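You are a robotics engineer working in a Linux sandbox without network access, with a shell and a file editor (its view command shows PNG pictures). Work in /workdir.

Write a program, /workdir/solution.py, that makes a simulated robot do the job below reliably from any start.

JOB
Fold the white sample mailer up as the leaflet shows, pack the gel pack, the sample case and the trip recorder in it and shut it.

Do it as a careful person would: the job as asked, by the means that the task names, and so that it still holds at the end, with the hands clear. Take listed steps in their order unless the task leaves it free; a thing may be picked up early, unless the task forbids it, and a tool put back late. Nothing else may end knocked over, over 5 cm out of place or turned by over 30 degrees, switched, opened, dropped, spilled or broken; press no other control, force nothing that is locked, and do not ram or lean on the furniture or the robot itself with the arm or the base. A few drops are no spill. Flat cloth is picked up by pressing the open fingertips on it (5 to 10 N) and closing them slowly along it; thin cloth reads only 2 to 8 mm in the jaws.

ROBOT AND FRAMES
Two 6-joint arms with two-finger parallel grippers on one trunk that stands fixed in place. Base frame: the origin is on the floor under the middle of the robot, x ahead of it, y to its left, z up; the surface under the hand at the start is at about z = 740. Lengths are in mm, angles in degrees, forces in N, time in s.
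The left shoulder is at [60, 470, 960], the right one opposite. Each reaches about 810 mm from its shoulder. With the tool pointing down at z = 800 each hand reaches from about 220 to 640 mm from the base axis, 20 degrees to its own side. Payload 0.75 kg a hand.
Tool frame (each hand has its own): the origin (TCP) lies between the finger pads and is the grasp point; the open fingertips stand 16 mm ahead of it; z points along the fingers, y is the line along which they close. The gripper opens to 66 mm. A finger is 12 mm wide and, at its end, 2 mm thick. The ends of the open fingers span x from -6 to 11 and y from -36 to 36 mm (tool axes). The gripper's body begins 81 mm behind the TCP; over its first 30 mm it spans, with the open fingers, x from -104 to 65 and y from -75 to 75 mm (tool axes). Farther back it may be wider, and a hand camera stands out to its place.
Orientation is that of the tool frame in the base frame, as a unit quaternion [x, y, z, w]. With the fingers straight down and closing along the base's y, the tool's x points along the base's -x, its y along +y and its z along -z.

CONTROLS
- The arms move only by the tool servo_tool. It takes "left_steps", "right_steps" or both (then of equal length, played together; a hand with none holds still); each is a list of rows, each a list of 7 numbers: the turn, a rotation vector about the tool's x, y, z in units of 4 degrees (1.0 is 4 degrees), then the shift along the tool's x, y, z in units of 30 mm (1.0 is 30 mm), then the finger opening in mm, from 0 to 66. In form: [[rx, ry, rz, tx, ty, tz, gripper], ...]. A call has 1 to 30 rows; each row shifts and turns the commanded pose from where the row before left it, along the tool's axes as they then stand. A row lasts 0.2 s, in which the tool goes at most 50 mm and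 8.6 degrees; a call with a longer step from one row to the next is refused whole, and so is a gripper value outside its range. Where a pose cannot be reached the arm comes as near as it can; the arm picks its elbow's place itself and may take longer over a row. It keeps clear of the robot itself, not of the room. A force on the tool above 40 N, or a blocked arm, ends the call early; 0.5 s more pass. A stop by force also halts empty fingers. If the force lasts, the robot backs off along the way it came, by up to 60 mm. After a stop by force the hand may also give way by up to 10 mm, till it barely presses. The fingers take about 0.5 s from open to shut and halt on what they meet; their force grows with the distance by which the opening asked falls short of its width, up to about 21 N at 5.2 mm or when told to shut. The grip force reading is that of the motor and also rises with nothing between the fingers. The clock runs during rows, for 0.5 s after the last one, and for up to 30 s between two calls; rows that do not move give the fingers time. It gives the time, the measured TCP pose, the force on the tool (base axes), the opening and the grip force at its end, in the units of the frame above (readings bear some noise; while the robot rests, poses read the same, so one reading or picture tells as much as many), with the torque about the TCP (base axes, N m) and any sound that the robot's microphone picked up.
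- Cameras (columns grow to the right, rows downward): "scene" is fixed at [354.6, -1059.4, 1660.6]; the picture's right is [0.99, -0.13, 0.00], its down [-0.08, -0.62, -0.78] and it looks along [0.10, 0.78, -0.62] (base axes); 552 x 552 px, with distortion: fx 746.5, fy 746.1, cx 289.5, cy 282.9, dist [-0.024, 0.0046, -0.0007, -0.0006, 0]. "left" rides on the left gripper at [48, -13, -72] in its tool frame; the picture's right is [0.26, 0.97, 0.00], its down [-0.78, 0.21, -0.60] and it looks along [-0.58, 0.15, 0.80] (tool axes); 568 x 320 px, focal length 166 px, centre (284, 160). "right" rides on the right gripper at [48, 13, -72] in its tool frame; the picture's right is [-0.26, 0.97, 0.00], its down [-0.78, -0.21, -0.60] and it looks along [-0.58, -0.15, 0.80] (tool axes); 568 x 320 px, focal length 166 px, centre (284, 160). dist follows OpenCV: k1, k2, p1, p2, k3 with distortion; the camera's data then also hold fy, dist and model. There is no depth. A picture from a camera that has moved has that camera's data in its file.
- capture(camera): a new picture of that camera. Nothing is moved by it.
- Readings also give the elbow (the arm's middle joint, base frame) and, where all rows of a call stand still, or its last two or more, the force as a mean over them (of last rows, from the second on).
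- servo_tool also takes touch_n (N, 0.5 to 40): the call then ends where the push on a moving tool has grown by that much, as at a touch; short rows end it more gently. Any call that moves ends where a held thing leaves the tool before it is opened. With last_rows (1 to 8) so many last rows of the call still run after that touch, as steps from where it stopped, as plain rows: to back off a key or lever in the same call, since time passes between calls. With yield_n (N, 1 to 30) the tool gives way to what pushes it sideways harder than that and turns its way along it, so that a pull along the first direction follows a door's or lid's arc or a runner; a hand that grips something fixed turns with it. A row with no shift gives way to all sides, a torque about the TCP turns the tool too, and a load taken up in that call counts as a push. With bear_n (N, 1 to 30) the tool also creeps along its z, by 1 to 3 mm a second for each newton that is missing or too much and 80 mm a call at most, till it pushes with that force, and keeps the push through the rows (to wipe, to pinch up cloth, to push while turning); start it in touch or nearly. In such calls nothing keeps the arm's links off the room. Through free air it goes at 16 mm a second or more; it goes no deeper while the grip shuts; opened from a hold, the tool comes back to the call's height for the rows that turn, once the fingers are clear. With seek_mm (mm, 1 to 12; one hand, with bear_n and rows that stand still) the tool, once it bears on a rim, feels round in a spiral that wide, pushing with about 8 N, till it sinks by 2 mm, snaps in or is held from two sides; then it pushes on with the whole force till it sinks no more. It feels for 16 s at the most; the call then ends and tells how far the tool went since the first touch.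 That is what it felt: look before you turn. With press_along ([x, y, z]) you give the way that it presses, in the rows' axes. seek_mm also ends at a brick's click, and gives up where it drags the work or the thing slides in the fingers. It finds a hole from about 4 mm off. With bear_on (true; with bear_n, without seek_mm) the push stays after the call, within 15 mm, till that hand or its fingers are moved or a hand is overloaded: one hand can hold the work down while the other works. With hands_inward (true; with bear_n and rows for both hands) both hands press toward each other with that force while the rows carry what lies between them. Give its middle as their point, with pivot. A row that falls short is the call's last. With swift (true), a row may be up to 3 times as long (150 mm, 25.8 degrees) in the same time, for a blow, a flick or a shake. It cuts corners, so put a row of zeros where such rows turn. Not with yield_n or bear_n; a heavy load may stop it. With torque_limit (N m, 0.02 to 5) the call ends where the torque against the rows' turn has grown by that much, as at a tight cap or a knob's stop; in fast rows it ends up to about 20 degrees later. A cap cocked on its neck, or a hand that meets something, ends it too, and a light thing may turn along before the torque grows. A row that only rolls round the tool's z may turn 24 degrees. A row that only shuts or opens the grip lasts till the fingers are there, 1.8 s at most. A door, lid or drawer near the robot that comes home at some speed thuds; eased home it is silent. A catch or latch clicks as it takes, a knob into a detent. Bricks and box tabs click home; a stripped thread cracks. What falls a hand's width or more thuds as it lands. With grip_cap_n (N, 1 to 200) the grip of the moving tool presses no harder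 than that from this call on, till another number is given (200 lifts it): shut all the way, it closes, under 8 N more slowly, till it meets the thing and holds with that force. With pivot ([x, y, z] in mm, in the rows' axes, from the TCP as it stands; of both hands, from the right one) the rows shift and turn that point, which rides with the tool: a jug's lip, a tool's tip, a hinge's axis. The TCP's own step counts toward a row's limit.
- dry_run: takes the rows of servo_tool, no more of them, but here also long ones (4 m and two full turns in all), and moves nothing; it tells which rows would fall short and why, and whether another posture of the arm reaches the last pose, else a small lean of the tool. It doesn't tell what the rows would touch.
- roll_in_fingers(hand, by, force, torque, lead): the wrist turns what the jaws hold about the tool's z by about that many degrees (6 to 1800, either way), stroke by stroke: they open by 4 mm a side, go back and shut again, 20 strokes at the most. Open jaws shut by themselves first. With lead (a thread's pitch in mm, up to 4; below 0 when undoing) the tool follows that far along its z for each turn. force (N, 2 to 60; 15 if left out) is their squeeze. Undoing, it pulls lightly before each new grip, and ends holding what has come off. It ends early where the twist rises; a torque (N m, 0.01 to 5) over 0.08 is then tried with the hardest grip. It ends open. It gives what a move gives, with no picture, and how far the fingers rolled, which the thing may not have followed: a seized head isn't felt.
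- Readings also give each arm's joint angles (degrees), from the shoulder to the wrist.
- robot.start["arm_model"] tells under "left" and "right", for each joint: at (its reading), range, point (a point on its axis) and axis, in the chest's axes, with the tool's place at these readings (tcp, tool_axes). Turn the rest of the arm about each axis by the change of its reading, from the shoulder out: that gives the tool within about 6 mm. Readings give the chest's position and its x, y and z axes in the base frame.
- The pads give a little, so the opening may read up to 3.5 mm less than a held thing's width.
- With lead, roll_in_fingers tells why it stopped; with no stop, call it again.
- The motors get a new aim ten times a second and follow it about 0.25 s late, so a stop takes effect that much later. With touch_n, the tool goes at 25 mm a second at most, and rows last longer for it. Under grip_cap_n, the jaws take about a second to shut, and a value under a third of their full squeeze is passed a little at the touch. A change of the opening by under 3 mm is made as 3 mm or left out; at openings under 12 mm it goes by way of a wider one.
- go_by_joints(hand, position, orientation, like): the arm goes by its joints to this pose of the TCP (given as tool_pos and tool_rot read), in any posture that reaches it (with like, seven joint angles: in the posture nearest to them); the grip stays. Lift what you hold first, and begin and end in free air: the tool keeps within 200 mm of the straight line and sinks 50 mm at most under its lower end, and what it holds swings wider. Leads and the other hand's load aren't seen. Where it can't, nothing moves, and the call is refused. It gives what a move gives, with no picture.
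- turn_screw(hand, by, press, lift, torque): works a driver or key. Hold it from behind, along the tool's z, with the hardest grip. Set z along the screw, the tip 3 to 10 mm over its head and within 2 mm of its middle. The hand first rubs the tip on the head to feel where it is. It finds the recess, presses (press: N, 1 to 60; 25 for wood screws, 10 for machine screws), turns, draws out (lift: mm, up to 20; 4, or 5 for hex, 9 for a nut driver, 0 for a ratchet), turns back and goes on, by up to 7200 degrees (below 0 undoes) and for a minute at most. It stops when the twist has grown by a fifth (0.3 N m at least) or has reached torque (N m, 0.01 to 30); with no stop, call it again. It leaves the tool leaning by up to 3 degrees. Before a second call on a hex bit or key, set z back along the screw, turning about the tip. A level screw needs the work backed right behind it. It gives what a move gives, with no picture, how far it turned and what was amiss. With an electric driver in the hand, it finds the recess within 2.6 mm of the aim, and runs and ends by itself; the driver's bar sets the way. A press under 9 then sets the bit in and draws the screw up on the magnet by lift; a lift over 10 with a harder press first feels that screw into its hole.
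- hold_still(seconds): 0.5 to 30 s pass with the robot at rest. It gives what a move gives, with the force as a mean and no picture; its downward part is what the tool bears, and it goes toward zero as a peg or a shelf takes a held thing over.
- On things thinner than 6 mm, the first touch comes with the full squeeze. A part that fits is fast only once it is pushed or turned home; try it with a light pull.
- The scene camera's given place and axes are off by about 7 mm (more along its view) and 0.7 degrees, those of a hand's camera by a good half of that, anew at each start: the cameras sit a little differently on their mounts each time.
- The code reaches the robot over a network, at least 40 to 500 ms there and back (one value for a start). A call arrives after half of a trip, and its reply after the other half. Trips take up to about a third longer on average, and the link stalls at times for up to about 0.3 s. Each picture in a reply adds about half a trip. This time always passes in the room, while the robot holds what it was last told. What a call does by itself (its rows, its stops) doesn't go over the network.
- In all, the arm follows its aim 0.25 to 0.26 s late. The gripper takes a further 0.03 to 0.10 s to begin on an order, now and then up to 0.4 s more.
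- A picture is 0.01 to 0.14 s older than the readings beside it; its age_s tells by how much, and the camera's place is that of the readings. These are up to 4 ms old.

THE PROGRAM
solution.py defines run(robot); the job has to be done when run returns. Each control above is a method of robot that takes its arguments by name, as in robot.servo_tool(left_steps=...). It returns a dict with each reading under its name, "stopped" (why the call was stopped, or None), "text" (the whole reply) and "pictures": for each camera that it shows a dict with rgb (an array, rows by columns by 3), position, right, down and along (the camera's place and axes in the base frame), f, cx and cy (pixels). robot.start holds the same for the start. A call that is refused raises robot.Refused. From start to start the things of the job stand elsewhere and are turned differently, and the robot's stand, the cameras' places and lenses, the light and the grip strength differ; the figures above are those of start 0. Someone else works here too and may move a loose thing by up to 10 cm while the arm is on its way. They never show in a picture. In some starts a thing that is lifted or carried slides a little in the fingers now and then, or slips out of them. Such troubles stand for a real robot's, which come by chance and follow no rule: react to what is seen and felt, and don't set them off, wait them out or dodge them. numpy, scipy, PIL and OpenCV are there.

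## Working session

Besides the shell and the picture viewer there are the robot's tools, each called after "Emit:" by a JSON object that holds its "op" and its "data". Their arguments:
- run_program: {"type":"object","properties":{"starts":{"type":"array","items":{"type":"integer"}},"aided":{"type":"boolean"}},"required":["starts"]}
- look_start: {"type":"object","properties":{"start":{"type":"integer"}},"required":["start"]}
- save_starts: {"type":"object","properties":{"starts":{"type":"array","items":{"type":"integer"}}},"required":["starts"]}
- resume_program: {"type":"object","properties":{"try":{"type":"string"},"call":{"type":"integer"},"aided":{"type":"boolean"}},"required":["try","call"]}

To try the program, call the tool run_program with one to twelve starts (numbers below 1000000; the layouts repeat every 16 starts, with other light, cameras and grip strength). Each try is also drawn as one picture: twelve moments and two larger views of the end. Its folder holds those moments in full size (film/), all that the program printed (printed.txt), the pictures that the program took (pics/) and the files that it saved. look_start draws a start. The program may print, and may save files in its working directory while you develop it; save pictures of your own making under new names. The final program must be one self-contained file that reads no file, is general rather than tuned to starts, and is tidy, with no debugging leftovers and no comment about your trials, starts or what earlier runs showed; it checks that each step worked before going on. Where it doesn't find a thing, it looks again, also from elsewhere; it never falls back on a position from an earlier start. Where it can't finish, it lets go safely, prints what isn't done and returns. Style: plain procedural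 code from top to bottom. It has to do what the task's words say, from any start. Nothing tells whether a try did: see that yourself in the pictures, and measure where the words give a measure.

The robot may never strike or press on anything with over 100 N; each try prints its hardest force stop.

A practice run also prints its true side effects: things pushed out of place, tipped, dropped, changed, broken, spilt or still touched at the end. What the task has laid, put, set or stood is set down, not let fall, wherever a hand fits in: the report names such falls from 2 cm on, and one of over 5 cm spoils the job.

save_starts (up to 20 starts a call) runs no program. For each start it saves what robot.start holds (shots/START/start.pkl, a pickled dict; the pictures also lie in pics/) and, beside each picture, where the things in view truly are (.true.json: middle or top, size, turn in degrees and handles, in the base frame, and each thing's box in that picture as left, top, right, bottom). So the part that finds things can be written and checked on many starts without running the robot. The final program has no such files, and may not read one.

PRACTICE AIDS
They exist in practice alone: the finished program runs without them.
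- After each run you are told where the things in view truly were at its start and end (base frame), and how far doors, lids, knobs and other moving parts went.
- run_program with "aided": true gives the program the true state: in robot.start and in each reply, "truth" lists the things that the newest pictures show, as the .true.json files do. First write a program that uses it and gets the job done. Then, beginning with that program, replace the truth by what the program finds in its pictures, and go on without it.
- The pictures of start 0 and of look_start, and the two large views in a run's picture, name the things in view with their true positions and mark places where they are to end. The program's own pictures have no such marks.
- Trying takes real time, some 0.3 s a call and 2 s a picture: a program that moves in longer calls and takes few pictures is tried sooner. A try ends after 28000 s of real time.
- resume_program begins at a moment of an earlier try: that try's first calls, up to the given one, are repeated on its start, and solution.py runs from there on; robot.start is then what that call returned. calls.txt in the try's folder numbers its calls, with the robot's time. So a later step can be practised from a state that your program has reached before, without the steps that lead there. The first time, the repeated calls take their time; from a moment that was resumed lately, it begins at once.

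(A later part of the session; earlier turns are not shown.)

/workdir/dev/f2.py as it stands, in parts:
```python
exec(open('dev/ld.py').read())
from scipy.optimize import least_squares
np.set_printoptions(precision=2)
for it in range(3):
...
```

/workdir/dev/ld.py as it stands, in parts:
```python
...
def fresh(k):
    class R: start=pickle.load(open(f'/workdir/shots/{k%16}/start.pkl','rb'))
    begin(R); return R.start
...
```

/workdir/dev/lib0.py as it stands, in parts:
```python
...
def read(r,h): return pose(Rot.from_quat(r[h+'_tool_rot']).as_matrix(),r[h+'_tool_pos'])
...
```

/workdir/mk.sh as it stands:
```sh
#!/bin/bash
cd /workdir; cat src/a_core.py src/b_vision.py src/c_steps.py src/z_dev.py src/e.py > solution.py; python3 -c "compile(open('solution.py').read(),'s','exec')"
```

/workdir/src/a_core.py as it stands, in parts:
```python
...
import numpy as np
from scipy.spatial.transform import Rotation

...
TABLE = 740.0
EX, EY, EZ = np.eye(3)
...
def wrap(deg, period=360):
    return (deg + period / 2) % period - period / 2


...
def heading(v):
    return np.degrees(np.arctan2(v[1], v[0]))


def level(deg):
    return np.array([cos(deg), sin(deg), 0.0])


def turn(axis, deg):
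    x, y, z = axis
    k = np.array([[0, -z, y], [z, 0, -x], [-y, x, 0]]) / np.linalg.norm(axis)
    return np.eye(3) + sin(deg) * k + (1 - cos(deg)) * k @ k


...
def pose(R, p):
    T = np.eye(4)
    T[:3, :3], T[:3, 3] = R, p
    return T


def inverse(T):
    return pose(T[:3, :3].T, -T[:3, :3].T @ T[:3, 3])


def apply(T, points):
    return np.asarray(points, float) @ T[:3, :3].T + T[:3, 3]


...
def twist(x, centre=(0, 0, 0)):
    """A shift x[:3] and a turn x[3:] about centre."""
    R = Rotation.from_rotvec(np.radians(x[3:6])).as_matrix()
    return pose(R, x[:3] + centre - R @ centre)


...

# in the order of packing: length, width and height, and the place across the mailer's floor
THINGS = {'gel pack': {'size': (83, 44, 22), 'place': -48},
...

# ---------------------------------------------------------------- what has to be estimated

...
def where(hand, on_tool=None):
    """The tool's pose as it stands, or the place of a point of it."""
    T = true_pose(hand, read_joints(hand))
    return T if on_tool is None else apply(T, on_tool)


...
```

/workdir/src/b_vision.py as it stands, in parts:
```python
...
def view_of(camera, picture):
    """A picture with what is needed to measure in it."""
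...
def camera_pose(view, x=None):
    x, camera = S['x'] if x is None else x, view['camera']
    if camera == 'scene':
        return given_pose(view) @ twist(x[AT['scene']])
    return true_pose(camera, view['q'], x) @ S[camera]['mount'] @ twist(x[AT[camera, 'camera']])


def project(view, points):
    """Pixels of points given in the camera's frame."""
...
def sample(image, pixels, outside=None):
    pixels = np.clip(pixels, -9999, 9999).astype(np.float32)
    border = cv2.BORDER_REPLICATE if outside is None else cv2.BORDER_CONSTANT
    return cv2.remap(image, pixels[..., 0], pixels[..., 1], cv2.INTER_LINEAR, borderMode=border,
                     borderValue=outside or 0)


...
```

```bash
cd /workdir; cat dev/mock.py; cat dev/ld.py dev/env.py; ls dev
```

```text
"""kinematic mock: python3 dev/mock.py [start]; prints hand-hand clearance and lowest body point"""
import sys,pickle,json,copy,os,numpy as np
from scipy.spatial import cKDTree
G={}; exec(open('/workdir/solution.py').read(),G)
k=int(sys.argv[1]) if len(sys.argv)>1 else 1
def box(x,y,z,s=12):
    g=[np.linspace(a,b,int((b-a)/s)+2) for a,b in (x,y,z)]
    return np.stack(np.meshgrid(*g),-1).reshape(-1,3)
def cloud(h,gap):
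    sy=-13 if h=='left' else 13
    body=[box((-32,32),(-76,76),(-100,-72)),box((-38,25),(-30,30),(-215,-100)),box((-122,-40),(-24,24),(-138,-104)),box((32,67),(sy-13,sy+13),(-90,-62))]
    f=[]
    for s in(1,-1):
        for z in np.arange(16,-72,-6):
            t=min((16-z)/56,1)
            for x in np.linspace(-1-24*t,9+21*t,4):
                for y in (8*t,2+25*t): f.append((x,s*(gap/2+y),z))
    return np.vstack(body),np.array(f)
class Mock:
    class Refused(Exception): pass
    def __init__(s):
        s.start=pickle.load(open(f'/workdir/shots/{k}/start.pkl','rb'))
        t=json.load(open(f'/workdir/shots/{k}/pics/000_scene.true.json')); s.start['truth']=t['things'] if isinstance(t,dict) else t
        s.r=copy.deepcopy(s.start); s.T={h:G['pose'](G['Rotation'].from_quat(s.r[h+'_tool_rot']).as_matrix(),s.r[h+'_tool_pos']) for h in('left','right')}; s.n=0
    def put(s,h,T,q=None):
        J=np.array(s.r[h+'_joint angles']); s.T[h]=T
        J[G['JOINTS']],e=G['backward'](h,T,J[G['JOINTS']] if q is None else q)
        s.r[h+'_joint angles']=list(J); s.r[h+'_tool_pos']=list(T[:3,3]); s.r[h+'_tool_rot']=list(G['Rotation'].from_matrix(T[:3,:3]).as_quat())
    def servo_tool(s,**kw):
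        n=max(len(kw.get(h+'_steps',[])) for h in s.T); assert n<=30; near=999; low=999; far=0; pitch=99; s.n+=1
        for i in range(n):
            P={}
            for h in s.T:
                rows=kw.get(h+'_steps')
                if rows:
                    r=np.array(rows[i]); assert np.linalg.norm(r[:3])*4<=8.6 and np.linalg.norm(r[3:6])*30<=50 and 0<=r[6]<=66,r
                    s.put(h,s.T[h]@G['twist'](np.r_[r[3:6]*30,r[:3]*4])); s.r[h+'_finger_gap']=r[6]; pitch=min(pitch,s.r[h+'_joint angles'][5])
        if pitch<12: print('   !! call',G['S']['robot'].n,'pitch %d'%pitch)
        s.r['time_s']+=0.2*n+0.5
        return copy.copy(s.r)
    def hold_still(s,seconds): return copy.copy(s.r)
    def capture(s,camera): return {'pictures':{camera:s.start['pictures'][camera]},'truth':s.start['truth']}
os.makedirs('/tmp/mock',exist_ok=True); os.chdir('/tmp/mock')
_loc=G['locate']; _res=G['restore']
G['locate']=lambda v,far=0,swing=0: _loc(v,far,swing) if far>200 else True
def restore(robot,path):
    _res(robot,path); S=G['S']
    for h in robot.T: robot.put(h,S[h]['command'],S[h]['q']); robot.r[h+'_finger_gap']=S[h]['gap']
    S['reply']=copy.copy(robot.r)
_tb=G['take_bearings']; G['take_bearings']=lambda h:None
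G['restore']=restore; G['sh']=lambda *a,**k:None; G['cheat']=lambda:None; G['MOCK']=True
class Any(dict):
    def get(s,k,d=None): return 90
    def __missing__(s,k): return 90
G['tangles']=lambda truth=None:Any()
_drive=G['drive']
def card():
    out=[]
    for n,T in G['panel_poses'](G['S']['x']).items():
        o=np.array(G['PANELS'][n][3],float); g=np.stack(np.meshgrid(*[np.linspace(a,b,int((b-a)/5)+2) for a,b in zip(o.min(0)+.1,o.max(0)-.1)]),-1).reshape(-1,2)
        g=g[G['inside'](g,o)]; out.append(G['apply'](G['mailer']()@T,np.c_[g,np.full(len(g),1.5)]))
    return cKDTree(np.vstack(out))
def drive(plans,rest=2,lead=1):
    S=G['S']; near=low=999; far=0; plat=999; tree=card(); bc=fc=999; who=sys._getframe(1).f_code.co_name
    for i in range(max(map(len,plans.values()))):
        P={}
        for h in G['HANDS']:
            q,_,gap=plans[h][min(i,len(plans[h])-1)] if h in plans else (S[h]['q'],0,S[h]['gap'])
            b,f=cloud(h,gap); P[h]=G['apply'](G['true_pose'](h,q),np.vstack([b,f])); low=min(low,P[h][:len(b),2].min()-740); far=max(far,(P[h][:,0]-0.45*(P[h][:,2]-740)).max())
            if h in plans:
                d=tree.query(P[h])[0]; bc=min(bc,d[:len(b)].min()); fc=min(fc,d[len(b):].min())
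            plat=min(plat,np.maximum(P[h][:,0]-180,P[h][:,2]-850).min())
        near=min(near,cKDTree(P['left']).query(P['right'])[0].min())
    if near<25 or low<25 or far>615 or plat<15 or bc<15 or (who=='travel' and fc<15): print('   !! call',S['robot'].n+1,who,sys._getframe(2).f_code.co_name,'hands %d low %d leaflet %d platform %d body-card %d fingers-card %d'%(near,low,far,plat,bc,fc))
    ok=_drive(plans,rest,lead); r=S['reply']
    for h in G['HANDS']:
        T=G['forward'](h,S[h]['q'])[0]; r[h+'_tool_pos']=list(T[:3,3]); r[h+'_tool_rot']=list(G['Rotation'].from_matrix(T[:3,:3]).as_quat())
    return ok
G['drive']=drive
m=Mock(); G['run'](m); print('time',round(m.r['time_s']),'calls',m.n)
for f in ('a_core','b_vision','z_dev'): exec(compile(open(f'/workdir/src/{f}.py').read(),f,'exec'))
def fresh(k):
    class R: start=pickle.load(open(f'/workdir/shots/{k%16}/start.pkl','rb'))
    begin(R); return R.start
def rundir(n,k=None): return sorted(glob.glob('/workdir/runs/%03d_start%s'%(n,'*' if k is None else k)))[0]
def grid(ims,cols,name='/workdir/v/a.png'):
    ims=list(ims)
    while len(ims)%cols: ims.append(ims[0]*0)
    cv2.imwrite(name,np.vstack([np.hstack(ims[i:i+cols]) for i in range(0,len(ims),cols)]))
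def overlay(v,sc=1,x=None,crop=None):
    x=S['x'] if x is None else x
    im=(255*(v['rgb'][:,:,::-1]/255.)**0.8).astype(np.uint8)
    im=cv2.resize(im,None,fx=sc,fy=sc,interpolation=cv2.INTER_CUBIC)
    mis,shown,good,px=match_edges(v,x,2); r=np.full(len(px),9.); 
    if good.any(): r[good]=abs(mis(x))
    for u,s,e in zip(px,shown,r):
        if s: cv2.circle(im,tuple(int(a) for a in ((u+.5)*sc-.5)*4),int(2+2*sc),(0,200,0) if e<.8 else (0,0,255),-1,cv2.LINE_AA,2)
    return im
exec(compile(open('/workdir/src/c_steps.py').read(),'c_steps','exec'))
def ideal(x=380,y=0,yaw=-90):
    fresh(0); believe('mailer',[x,y,yaw],[1,1,1])
def anyq(h,T):
    wrist=T[:3,3]-200*T[:3,2]-shoulder(h)
    out=[]
    for q5 in (0,70,-70):
      for roll in (0,120,-120):
        q,m=backward(h,T,np.array([-SIDE[h]*heading(wrist),20,80,q5,70,roll]))
        q[3:]=wrap(q[3:])
        if m<.5 and q[4]>0 and q[2]>0: return q.round()
import sys; sys.argv=['x','3']
src=open('/workdir/dev/mock.py').read().replace("m=Mock(); G['run'](m); print('time',round(m.r['time_s']),'calls',m.n)","")
exec(src); m=Mock(); globals().update({k:v for k,v in G.items() if not k.startswith('__')})
def pts(h,T,gap): return apply(T,np.vstack(cloud(h,gap)))
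an.py
cal.pkl
cal.py
cal2.py
e.py
e052.py
e056.py
env.py
f1.py
f2.py
frc.py
geom.py
ld.py
lib0.py
mock.py
montage.py
rect.py
rect2.py
sheet.py
t1.py
t2.py
t3.py
t4.py
vis0.py
```

```bash
cd /workdir; cut -c1-175 runs/037_start3/printed.txt | grep -v "more" | head -30; cut -c1-175 runs/038_start3/printed.txt | grep -v "more\|lift\|push\|arc"
```

```text
36 hold r w 33.5 1.0 3.9 | at 35.4 0.4 2.1 | F 5 -3 19 g19.6 | 387 -5 -85 t0 wR=1
   miss left [ 4.8  1.8  0.  -0.5  0.5 -0.1]
39 push l w 44.3 -2.8 -0.8 | at 41.9 -4.5 -0.6 | F 8 -1 -1 g2.6 | 387 -5 -85 t0 wL=1
40 lift l w 40.4 -2.8 17.0 | at 36.5 -4.0 20.2 | F 10 1 -6 g4.5 | 387 -5 -85 t0 sL=29
43 push l w 41.0 -2.5 -0.3 | at 33.9 1.2 0.3 | F 0 -3 -4 g0.2 | 387 -5 -85 t0 sL=13
44 arc41 l w 26.7 0.0 21.2 | at 21.7 2.4 22.2 | F 1 -1 -11 g1.9 | 387 -5 -85 t0 sL=48
45 STOP stopped in row 16 (left hand): the force on the tool passed its limit at 40 N (the readings are from after the stop); the commanded pose is now the measured one
45 arc161 l w -30.9 1.0 21.2 | at -30.9 1.0 21.2 | F 3 2 3 g0.1 | 387 -6 -85 t0 sL=147 beL=-31 feL=-31
48 off l w -115.8 4.0 90.5 | at -116.3 3.1 89.6 | F 0 0 -1 g0.2 | 387 -6 -85 t0 sL=85 beL=-37 feL=-37
52 hold l w -33.3 0.6 3.9 | at -33.3 -1.1 3.1 | F -7 -4 19 g19.3 | 388 -6 -85 t0 
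   miss right [-0.4 -3.2  2.7  0.4  0.3  0.4]
55 push r w 41.9 -0.2 -1.4 | at 43.0 1.0 -0.8 | F 9 0 4 g3.1 | 389 -7 -85 t0 
56 lift r w 37.9 -0.2 16.3 | at 39.6 2.4 15.3 | F 10 1 -8 g5.1 | 389 -6 -84 t0 sR=22
59 push r w 39.1 -0.0 -0.4 | at 38.8 1.1 -0.4 | F 4 2 1 g1.6 | 389 -6 -84 t0 sR=10
60 arc41 r w 26.7 -0.0 21.2 | at 26.5 1.5 20.6 | F 4 0 -8 g1.9 | 389 -6 -84 t0 sR=43
61 STOP stopped in row 16 (right hand): the force on the tool passed its limit at 40 N (the readings are from after the stop); the commanded pose is now the measured one
61 arc161 r w -26.1 -1.2 19.3 | at -26.1 -1.2 19.3 | F 0 -1 3 g0.1 | 390 -5 -84 t0 sR=146 beR=-27 feR=-27
64 off r w 115.8 4.0 90.5 | at 116.4 2.9 87.5 | F -1 3 -3 g0.2 | 390 -5 -84 t0 sR=85 beR=-38 feR=-38
MARK sides 64
68 hold l w -70.6 131.0 4.0 | at -70.6 129.1 3.9 | F -7 -6 20 g19.4 | 390 -6 -84 t0 wL=1 beL=-37 sL=85 wR=1 beR=-38 feL=-37 sR=85
73 ear r w 82.1 -10.7 25.4 | at 80.0 -9.9 24.2 | F -2 2 -1 g24.8 | 391 -6 -84 t0 sR=84 feR=161
75 off r w 54.6 -61.0 78.0 | at 56.4 -61.5 72.7 | F -4 2 -2 g0.1 | 391 -6 -84 t0 feR=79
80 hold l w -70.2 -79.5 3.8 | at -70.6 -82.3 2.7 | F -4 -3 15 g20.2 | 391 -1 -87 t0 feL=-29 sL=80 beL=-36
84 ear r w 83.7 16.4 25.3 | at 74.5 9.8 23.4 | F -4 0 -2 g24.8 | 391 -1 -87 t0 sR=82 beR=160 feL=-31 sL=81
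86 off r w 60.4 59.9 77.5 | at 62.3 59.4 67.8 | F -6 8 -2 g0.0 | 390 -2 -87 t0 beR=84 sR=86
   miss right [-0.4 -8.7  6.8  1.2  0.3  0.2]
90 hold r w 70.7 131.1 4.0 | at 69.3 130.9 2.7 | F 2 -1 17 g19.5 | 390 -2 -87 t0 
95 ear l w -82.3 -10.7 25.5 | at -79.7 -10.8 26.9 | F -2 0 0 g25.6 | 390 -2 -88 t0 sL=84 feL=161 front=1
97 off l w -55.0 -61.0 78.2 | at -56.0 -61.3 75.7 | F 0 0 -1 g0.0 | 390 -2 -88 t0 feL=80 sL=85
101 hold r w 70.4 -79.2 3.8 | at 72.5 -80.2 2.0 | F 4 -3 18 g19.3 | 390 -2 -88 t0 
105 ear l w -83.8 16.4 25.3 | at -80.1 14.9 22.6 | F 7 4 -3 g24.5 | 390 -1 -87 t0 beL=157 sL=80
107 off l w -60.8 59.9 77.7 | at -61.9 60.1 69.5 | F 12 11 -1 g0.2 | 390 -1 -87 t0 beL=81 sL=85
MARK ears 109
112 grip r w 92.7 10.0 16.5 | at 93.7 9.6 15.1 | F 1 -1 0 g24.7 | 390 -2 -87 t0 
113 carried r w 90.8 -25.2 16.5 | at 91.7 -21.5 14.8 | F 1 0 0 g25.4 | 364 -1 -90 t0 
116 hold r w 28.6 156.0 4.1 | at 28.8 156.2 2.5 | F 1 -3 18 g19.1 | 363 -1 -90 t0 
   miss left [ 0.3  1.3  4.2 -0.3  0.8 -0.1]
127 off l w -111.3 164.0 90.5 | at -111.0 163.4 83.3 | F 0 0 -3 g0.1 | 364 2 -91 t0 wL=92
131 hold l w -23.6 156.0 4.1 | at -23.5 156.6 3.9 | F 0 1 22 g19.0 | 364 2 -91 t0 
142 off r w 111.3 164.0 90.5 | at 111.8 164.2 83.6 | F -2 2 -3 g0.1 | 364 1 -91 t0 wR=92
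MARK wings 144
   miss left [ 0.9 -2.7  3.9  0.6  0.2 -0.1]
148 grip l w -92.8 10.0 16.4 | at -93.3 11.0 15.8 | F 1 2 0 g25.4 | 365 1 -91 t0 
149 carried l w 36.0 -37.0 16.4 | at 38.2 -33.6 15.6 | F 12 4 0 g24.8 | 424 -47 0 t0 
[423.6 -47.2  -0. ] ([424.0, -47.0, 742.0], 0.0, 0)
MARK B 151
   miss right [-1.8 -4.7  3.2  0.9 -0.2 -0.2]
153 hold r w -9.3 126.5 4.1 | at -8.5 125.5 1.8 | F -3 -4 18 g19.5 | 424 -47 0 t0 
163 off l w 14.0 227.0 90.5 | at 12.6 225.6 87.8 | F -2 0 -1 g0.0 | 424 -48 0 t0 flap=91
MARK flap 165
```

```bash
cd /workdir; cat > dev/lay.py <<'E'
import json,glob,numpy as np
for k in range(16):
    T={}
    for f in glob.glob(f'shots/{k}/pics/000_*.true.json'):
        t=json.load(open(f)); t=t['things'] if isinstance(t,dict) else t
        for a in t: T[a['name']]=a
    s=''
    for n in ('white sample mailer','gel pack','sample case','trip recorder'):
        a=T.get(n)
        if a:
            c=a['centre']; d=np.hypot(c[0]-60,abs(c[1])-470)
            s+=' | %s %d %d %d'%(n[:3],c[0],c[1],a['yaw'])+(' r%d'%d if n[0]!='w' else '')
        else: s+=' | %s ?'%n[:3]
    print(k,s,[ (n,T[n]['centre']) for n in T if not n.startswith(('white','gel','sample','trip'))])
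print({n:T[n] for n in T if n.startswith(('gel','trip'))})
E
python3 dev/lay.py
```

```text
0  | whi 473 -107 6 | gel 532 362 54 r484 | sam 680 -339 163 r633 | tri 451 -367 -35 r404 []
1  | whi 312 -12 -83 | gel 385 304 100 r364 | sam 434 -217 81 r451 | tri 324 -229 -121 r357 []
2  | whi 400 -4 147 | gel 484 297 -129 r457 | sam 455 -279 175 r438 | tri 326 -295 158 r318 []
3  | whi 391 -35 -17 | gel 458 293 -65 r435 | sam 498 -301 46 r469 | tri 362 -284 -139 r354 []
4  | whi 412 45 -176 | gel 509 309 -161 r476 | sam 687 -293 123 r651 | tri 435 -330 149 r400 []
5  | whi 461 -30 -9 | gel 395 380 -162 r346 | sam 540 -251 103 r527 | tri 274 -225 -16 r325 []
6  | whi 419 45 -156 | gel 404 300 131 r383 | sam 384 -262 -138 r385 | tri 487 -329 -108 r449 []
7  | whi 462 -33 80 | gel 458 300 -63 r432 | sam 432 -278 -121 r418 | tri 518 -373 -42 r468 []
8  | whi 425 -4 -177 | gel 634 300 -144 r598 | sam 555 -348 13 r509 | tri 647 -151 -116 r668 []
9  | whi 446 132 178 | gel 332 322 46 r309 | sam 635 -225 -142 r625 | tri 462 -342 3 r421 []
10  | whi 291 32 -57 | gel 429 337 -124 r392 | sam 580 -257 -26 r561 | tri ? []
11  | whi 428 15 -10 | gel 493 303 84 r464 | sam 618 -248 -77 r600 | tri 455 -215 -50 r470 []
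12  | whi 429 19 108 | gel 340 306 76 r324 | sam 416 -293 -110 r397 | tri 593 -223 85 r587 []
13  | whi 453 56 -169 | gel 295 309 -47 r284 | sam 570 -323 -99 r530 | tri 516 -217 116 r521 []
14  | whi 475 -53 122 | gel 673 328 135 r629 | sam 417 -357 -85 r374 | tri 660 -179 -41 r666 []
15  | whi 441 -53 22 | gel 472 283 -106 r452 | sam 694 -389 -169 r639 | tri 267 -271 52 r287 []
{'gel pack': {'name': 'gel pack', 'centre': [472.0, 283.0, 751.0], 'size': [44.0, 83.0, 22.0], 'yaw': -106.0, 'tilt': 0, 'foot_top_z': [740.0, 762.0], 'box': [317, 156, 334, 179]}, 'trip recorder': {'name': 'trip recorder', 'centre': [267.0, -271.0, 749.0], 'size': [32.0, 68.0, 18.0], 'yaw': 52.0, 'tilt': 0, 'foot_top_z': [740.0, 758.0]}}
```

```bash
cd /workdir; cat > dev/m1.py <<'E'
import cv2,numpy as np
ims=[]
for k in (0,4,8,9,10,14):
    ims.append(cv2.imread(f'shots/{k}/pics/000_scene.png'))
cv2.imwrite('v/a.png',np.vstack([np.hstack(ims[:3]),np.hstack(ims[3:])]))
E
python3 dev/m1.py
```

```text
(no output)
```

View /workdir/v/a.png

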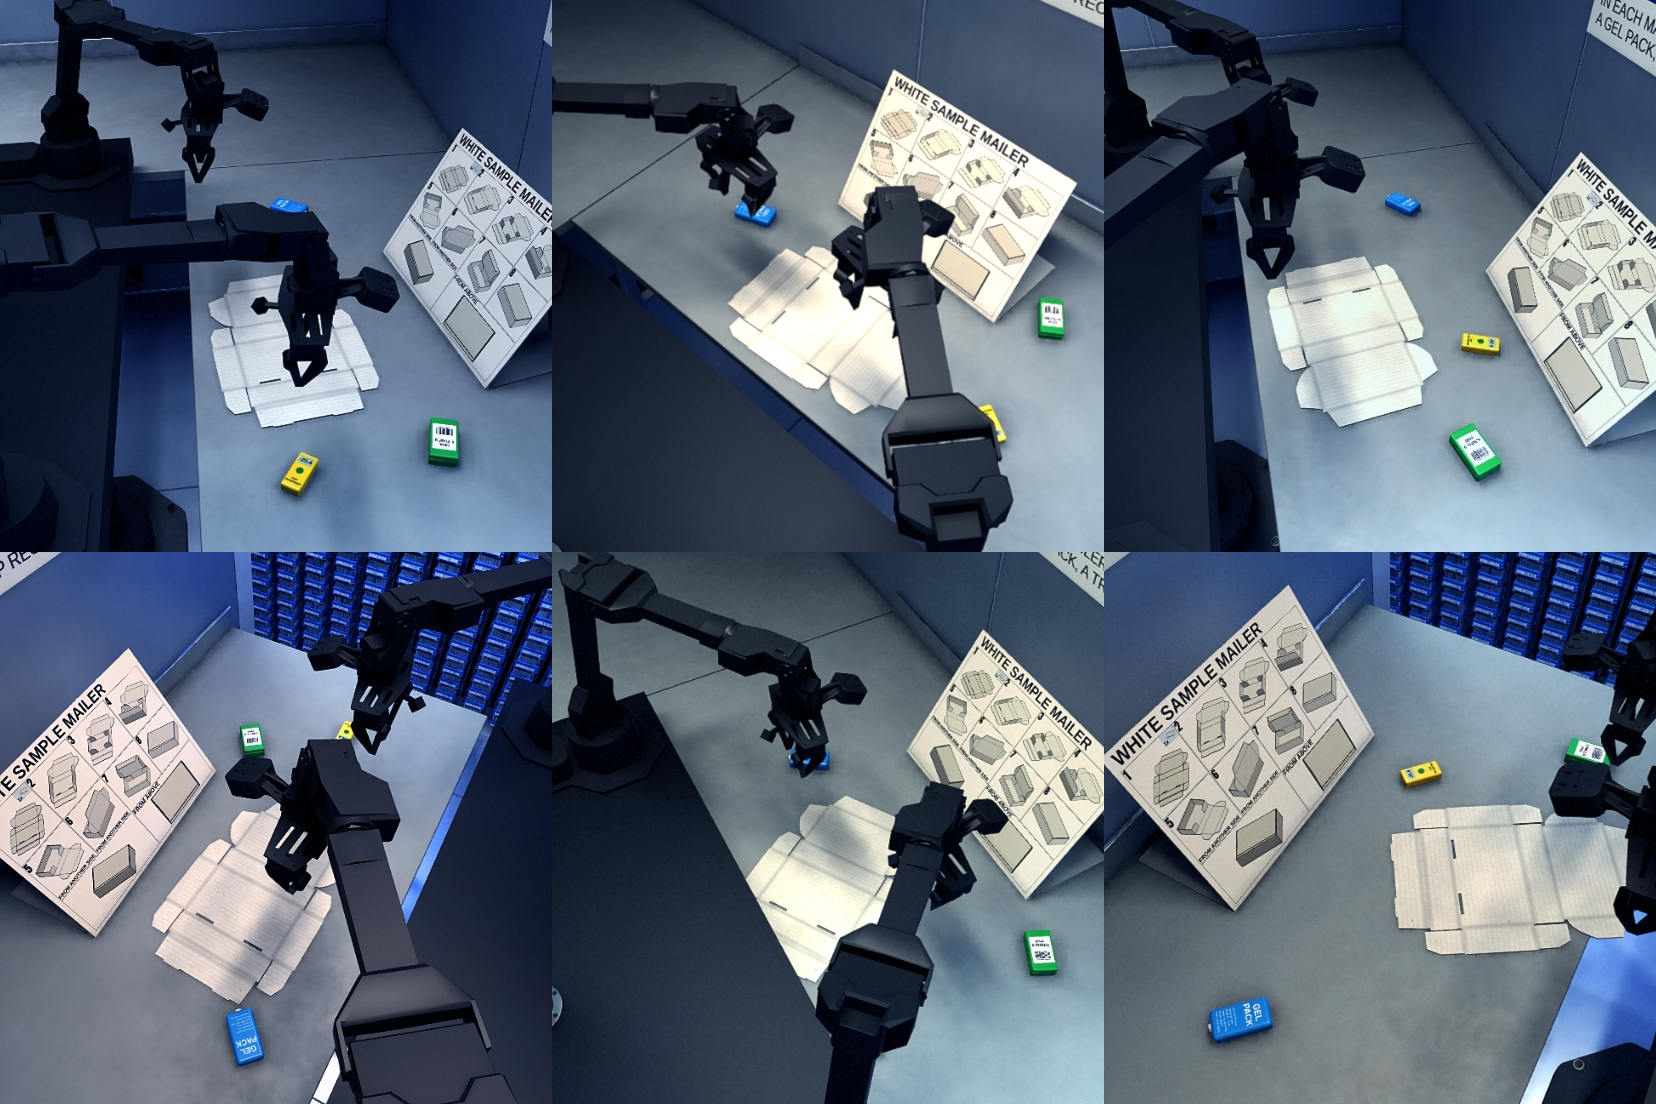

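```bash
cd /workdir; cat > dev/col.py <<'E'
import cv2,numpy as np,json,glob
R={}; ims=[]
for f in sorted(glob.glob('shots/*/pics/000_*.true.json')):
    t=json.load(open(f)); t=t['things'] if isinstance(t,dict) else t
    im=cv2.imread(f.replace('.true.json','.png')); hsv=cv2.cvtColor(im.astype(np.float32)/255,cv2.COLOR_BGR2HSV)
    for a in t:
        if a['name'] in('gel pack','sample case','trip recorder') and 'box' in a:
            l,tp,r,b=a['box']; p=hsv[max(tp,0):b+1,max(l,0):r+1].reshape(-1,3)
            lo,hi={'g':(190,240),'s':(90,175),'t':(30,75)}[a['name'][0]]
            p=p[(p[:,1]>.55)&(p[:,2]>.2)&(p[:,0]>lo)&(p[:,0]<hi)]
            if len(p)>40: R.setdefault(a['name'],[]).append(np.r_[np.percentile(p[:,0],[5,50,95]),np.percentile(p[:,1],[10,50]),np.percentile(p[:,2],[10,50])])
            if 'scene' not in f and len(p)>100:
                c=im[max((tp+b)//2-35,0):,max((l+r)//2-35,0):][:70,:70]
                if c.shape[:2]==(70,70): ims.append(cv2.resize(c,None,fx=2,fy=2))
np.set_printoptions(precision=2,suppress=True,linewidth=160)
for n,v in R.items(): v=np.array(v); print(n,len(v)); print(v.min(0)); print(np.median(v,0)); print(v.max(0))
while len(ims)%10: ims.append(ims[0]*0)
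cv2.imwrite('v/a.png',np.vstack([np.hstack(ims[i:i+10]) for i in range(0,len(ims),10)]))
E
python3 dev/col.py
```

```text
trip recorder 35
[40.3  42.58 46.58  0.56  0.59  0.21  0.24]
[46.67 51.95 59.54  0.59  0.71  0.35  0.83]
[52.73 60.41 69.77  0.67  0.83  0.78  0.99]
sample case 41
[135.37 140.   145.04   0.57   0.64   0.21   0.32]
[142.32 146.44 158.01   0.62   0.78   0.25   0.57]
[151.91 155.26 171.33   0.73   0.87   0.36   0.76]
gel pack 38
[203.72 206.42 217.27   0.6    0.76   0.22   0.3 ]
[207.78 211.17 220.37   0.67   0.86   0.34   0.79]
[218.9  220.87 224.7    0.84   0.96   0.51   0.95]
```

View /workdir/v/a.png

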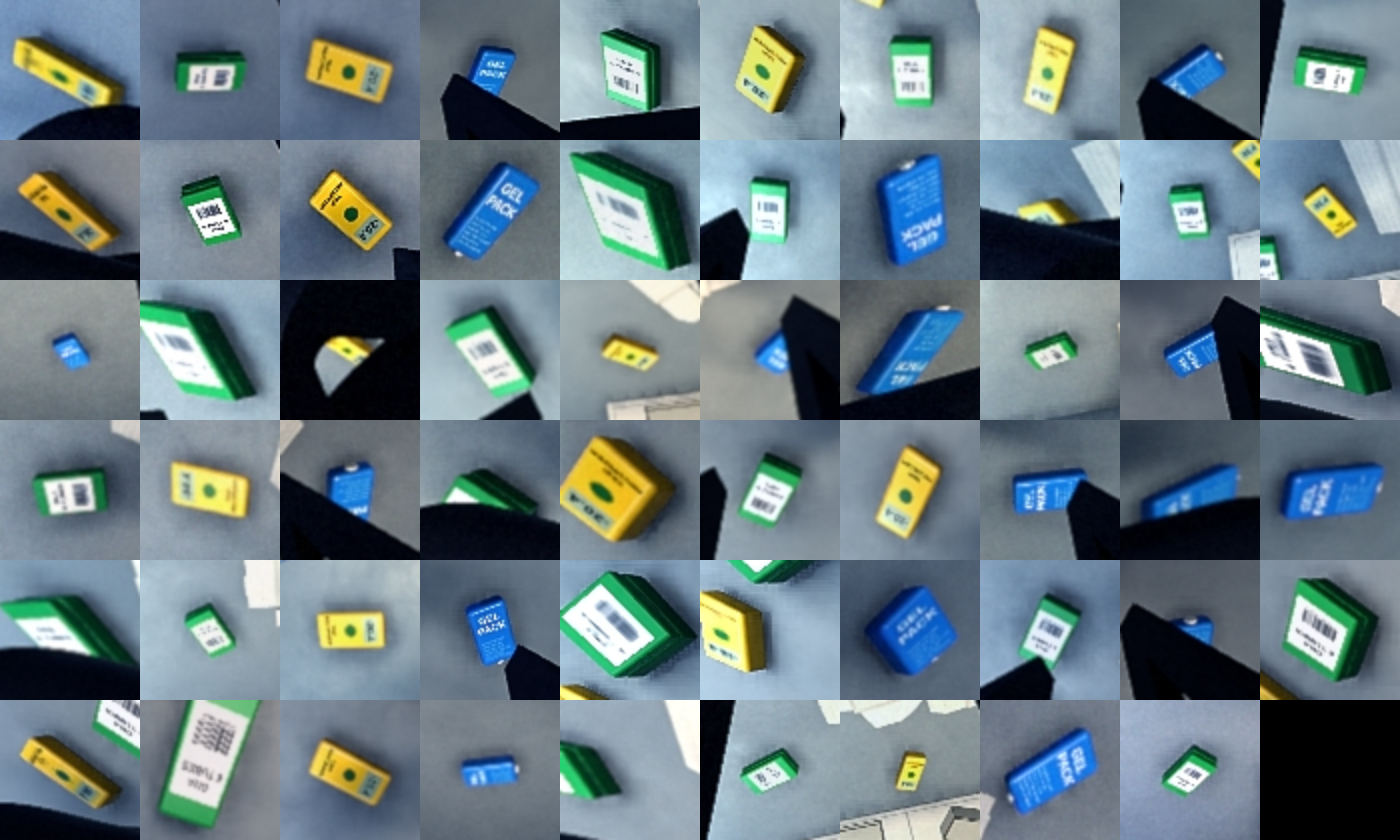

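```bash
cd /workdir; python3 - <<'E'
import re
s=open('src/a_core.py').read()
a=s.index("# in the order of packing"); b=s.index("# ---------------------------------------------------------------- what has to be")
s=s[:a]+'''# In the order of packing: length, width and height; the place across the mailer's floor;
# the range of hue, and the least saturation and brightness of its colour.
THINGS = {'gel pack': {'size': (79, 44, 22), 'place': -50, 'colour': (198, 227, 0.68, 0.25)},
          'sample case': {'size': (78, 44, 24), 'place': 52, 'colour': (120, 176, 0.45, 0.08)},
          'trip recorder': {'size': (68, 32, 18), 'place': 0, 'colour': (32, 74, 0.45, 0.18)}}


'''+s[b:]
s=s.replace("from scipy.spatial.transform import Rotation","from scipy.optimize import least_squares\nfrom scipy.spatial.transform import Rotation")
open('src/a_core.py','w').write(s)
s=open('src/b_vision.py').read()
s+='''

# ---------------------------------------------------------------- the things in a picture

WAYS = np.array([level(a)[:2] for a in range(0, 360, 3)])


def corners_of(name):
    """The corners of a thing's box, a little cut, in its own frame: x along it, z up from its foot."""
    length, width, height = THINGS[name]['size']
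    return np.array([(sx * (length / 2 - cut), sy * (width / 2 - 2 + cut), z)
                     for sx in (1, -1) for sy in (1, -1) for cut in (0, 2) for z in (1, height - 0.5)])


def patches(view, name):
    """The outlines of the patches that have the thing's colour, the largest first."""
    first, last, saturation, brightness = THINGS[name]['colour']
    hsv = cv2.cvtColor(cv2.GaussianBlur(view['rgb'].astype(np.float32) / 255, (0, 0), 0.6), cv2.COLOR_RGB2HSV)
    mask = cv2.inRange(hsv, (first, saturation, brightness), (last, 1, 1))
    mask = cv2.morphologyEx(mask, cv2.MORPH_OPEN, np.ones((3, 3), np.uint8))
    loops = cv2.findContours(mask, cv2.RETR_EXTERNAL, cv2.CHAIN_APPROX_NONE)[0]
    return [loop[:, 0] for loop in sorted(loops, key=cv2.contourArea, reverse=True) if len(loop) > 12]


def fit_thing(view, name, points, start, free):
    """Moves the thing from the pose start, along and about its free axes, till its outline runs round the points.

    Returns the pose and how well it agrees, from 0 to 1.
    """
    seen, corners = inverse(camera_pose(view)), corners_of(name)
    hull = cv2.convexHull(points.astype(np.float32))[:, 0]
    rim = np.vstack([np.linspace(a, b, int(np.linalg.norm(b - a)) + 1, False) for a, b in zip(hull, np.roll(hull, -1, 0))])
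    rim = rim[::len(rim) // 120 + 1]
    bare = sample(cv2.erode(1 - view['robot'], np.ones((3, 3)), borderValue=0), rim[None], 0)[0] > 0.7

    def moved(x):
        return start @ twist(np.eye(6)[free].T @ x, corners.mean(0))

    def misfit(x):
        outside = (rim @ WAYS.T - (project(view, apply(seen @ moved(x), corners)) @ WAYS.T).max(0)).max(1) + 0.5
        return np.r_[np.where(bare, outside, np.maximum(outside, 0)), x / 25]

    x = least_squares(misfit, np.zeros(3), loss='soft_l1', x_scale=5, max_nfev=40).x
    area = cv2.contourArea(cv2.convexHull(project(view, apply(seen @ moved(x), corners)).astype(np.float32)))
    close = np.abs(misfit(x)[:len(rim)]) < 1 + 0.025 * np.sqrt(area)
    filled = cv2.contourArea(hull) / area
    return moved(x), close.mean() * min(filled / 0.8, 1.1 / max(filled, 0.1), 1) * min(bare.mean() / 0.6, 1)


def spot_thing(view, name):
    """The thing's pose on the table, if the view shows it."""
    camera, loops, found = camera_pose(view), patches(view, name), [(None, 0.6)]
    for loop in loops[:12]:
        middle = loop.mean(0)
        ray = camera[:3, :3] @ [*(middle - [view['cx'], view['cy']]) / view['f'], 1]
        depth = (TABLE + 15 - camera[2, 3]) / min(ray[2], -1e-6)
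        x, y, _ = camera[:3, 3] + depth * ray
        if 170 < x < 820 and abs(y) < 560:
            near = np.vstack([o for o in loops if np.linalg.norm(o.mean(0) - middle) < 75 * view['f'] / depth])
            found += [fit_thing(view, name, near, pose(turn(EZ, yaw), [x, y, TABLE]), [0, 1, 5]) for yaw in (0, 60, 120)]
    view['res'] = max(q for _, q in found[1:] + [(0, 0)])
    return max(found, key=lambda result: result[1])[0]
'''
open('src/b_vision.py','w').write(s)
E
cat > dev/t5.py <<'E'
exec(open('/workdir/dev/ld.py').read())
import json
t0=time.time()
for k in range(16):
    st=fresh(k); T={}
    for f in glob.glob(f'/workdir/shots/{k}/pics/000_*.true.json'):
        t=json.load(open(f)); t=t['things'] if isinstance(t,dict) else t
        for a in t: T[a['name']]=a
    s=''
    for n in THINGS:
        s+=' ||'
        for c in ('scene','left','right'):
            v=view_of(c,st['pictures'][c]); P=spot_thing(v,n)
            if P is None: s+=' %s -(%.1f)'%(c[0],v['res']) if v['res']>.3 else ''
            elif n in T: s+=' %s %d/%d(%.1f)'%(c[0],np.linalg.norm(P[:2,3]-T[n]['centre'][:2]),wrap(heading(P[:3,0])-T[n]['yaw']-90,180),v['res'])
            else: s+=' %s ?%s'%(c[0],P[:2,3])
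    print(k,s)
print(time.time()-t0)
E
python3 dev/t5.py
```

```text
0  || s -(0.6) l -(0.3) || s 7/0(1.0) r 15/4(0.9) || s 8/2(0.7) l 58/-1(0.9) r 4/3(1.0)
1  || s 14/-1(1.0) l 7/-8(0.8) || s 25/1(0.8) l 22/12(0.7) r 20/-8(0.8) || s -(0.4) l -(0.5) r -(0.4)
2  || l 28/-6(0.8) || s 10/-1(1.0) l -(0.4) r 18/-3(1.0) || s 9/0(0.9) r 34/-6(0.6)
3  || s 10/0(0.9) l -(0.5) || s -(0.3) r 21/2(0.9) || s -(0.6) l 20/1(0.8) r -(0.6)
4  || s 24/-3(1.0) l 17/-4(0.8) r 24/8(0.8) || s 22/0(1.0) || s -(0.4)
5  || s 15/1(1.0) l 8/10(0.7) || s 15/0(1.0) l -(0.4) || s 13/-2(0.9) r -(0.5)
6  || s 12/-2(1.0) l 27/-5(1.0) r 70/11(0.7) || s 10/-2(0.9) l 12/-4(0.8) r 49/-1(0.9) || l -(0.5)
7  || || s 18/6(1.0) l 47/0(0.9) || s 17/-1(0.8) l 64/1(0.6) r 6/4(0.9)
8  || s 12/-6(0.9) l -(0.6) || s 14/-1(1.0) r -(0.6) || s 13/5(0.8) r -(0.5)
9  || s 8/0(1.0) l -(0.5) r -(0.4) || s 16/0(1.0) ||
10  || l 6/-4(0.6) || s 23/0(1.0) r 10/0(1.0) ||
11  || s 11/0(1.0) || s -(0.4) r 14/-5(1.0) || s -(0.6) l 14/-5(1.0) r 17/-3(1.0)
12  || s 10/0(0.9) l 31/3(0.7) r -(0.4) || l 28/8(0.7) || s 3/3(0.7) r 33/-5(0.8)
13  || s 30/1(0.9) l 13/6(0.8) || || r 9/-4(0.9)
14  || s 9/2(0.9) l -(0.5) || s -(0.5) l 38/-8(0.8) r 11/-2(1.0) || s 12/2(0.9) r -(0.4)
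15  || s -(0.5) r 50/6(0.7) || s 9/2(1.0) r 43/6(0.6) || s 7/1(1.0)
10.784424781799316
```

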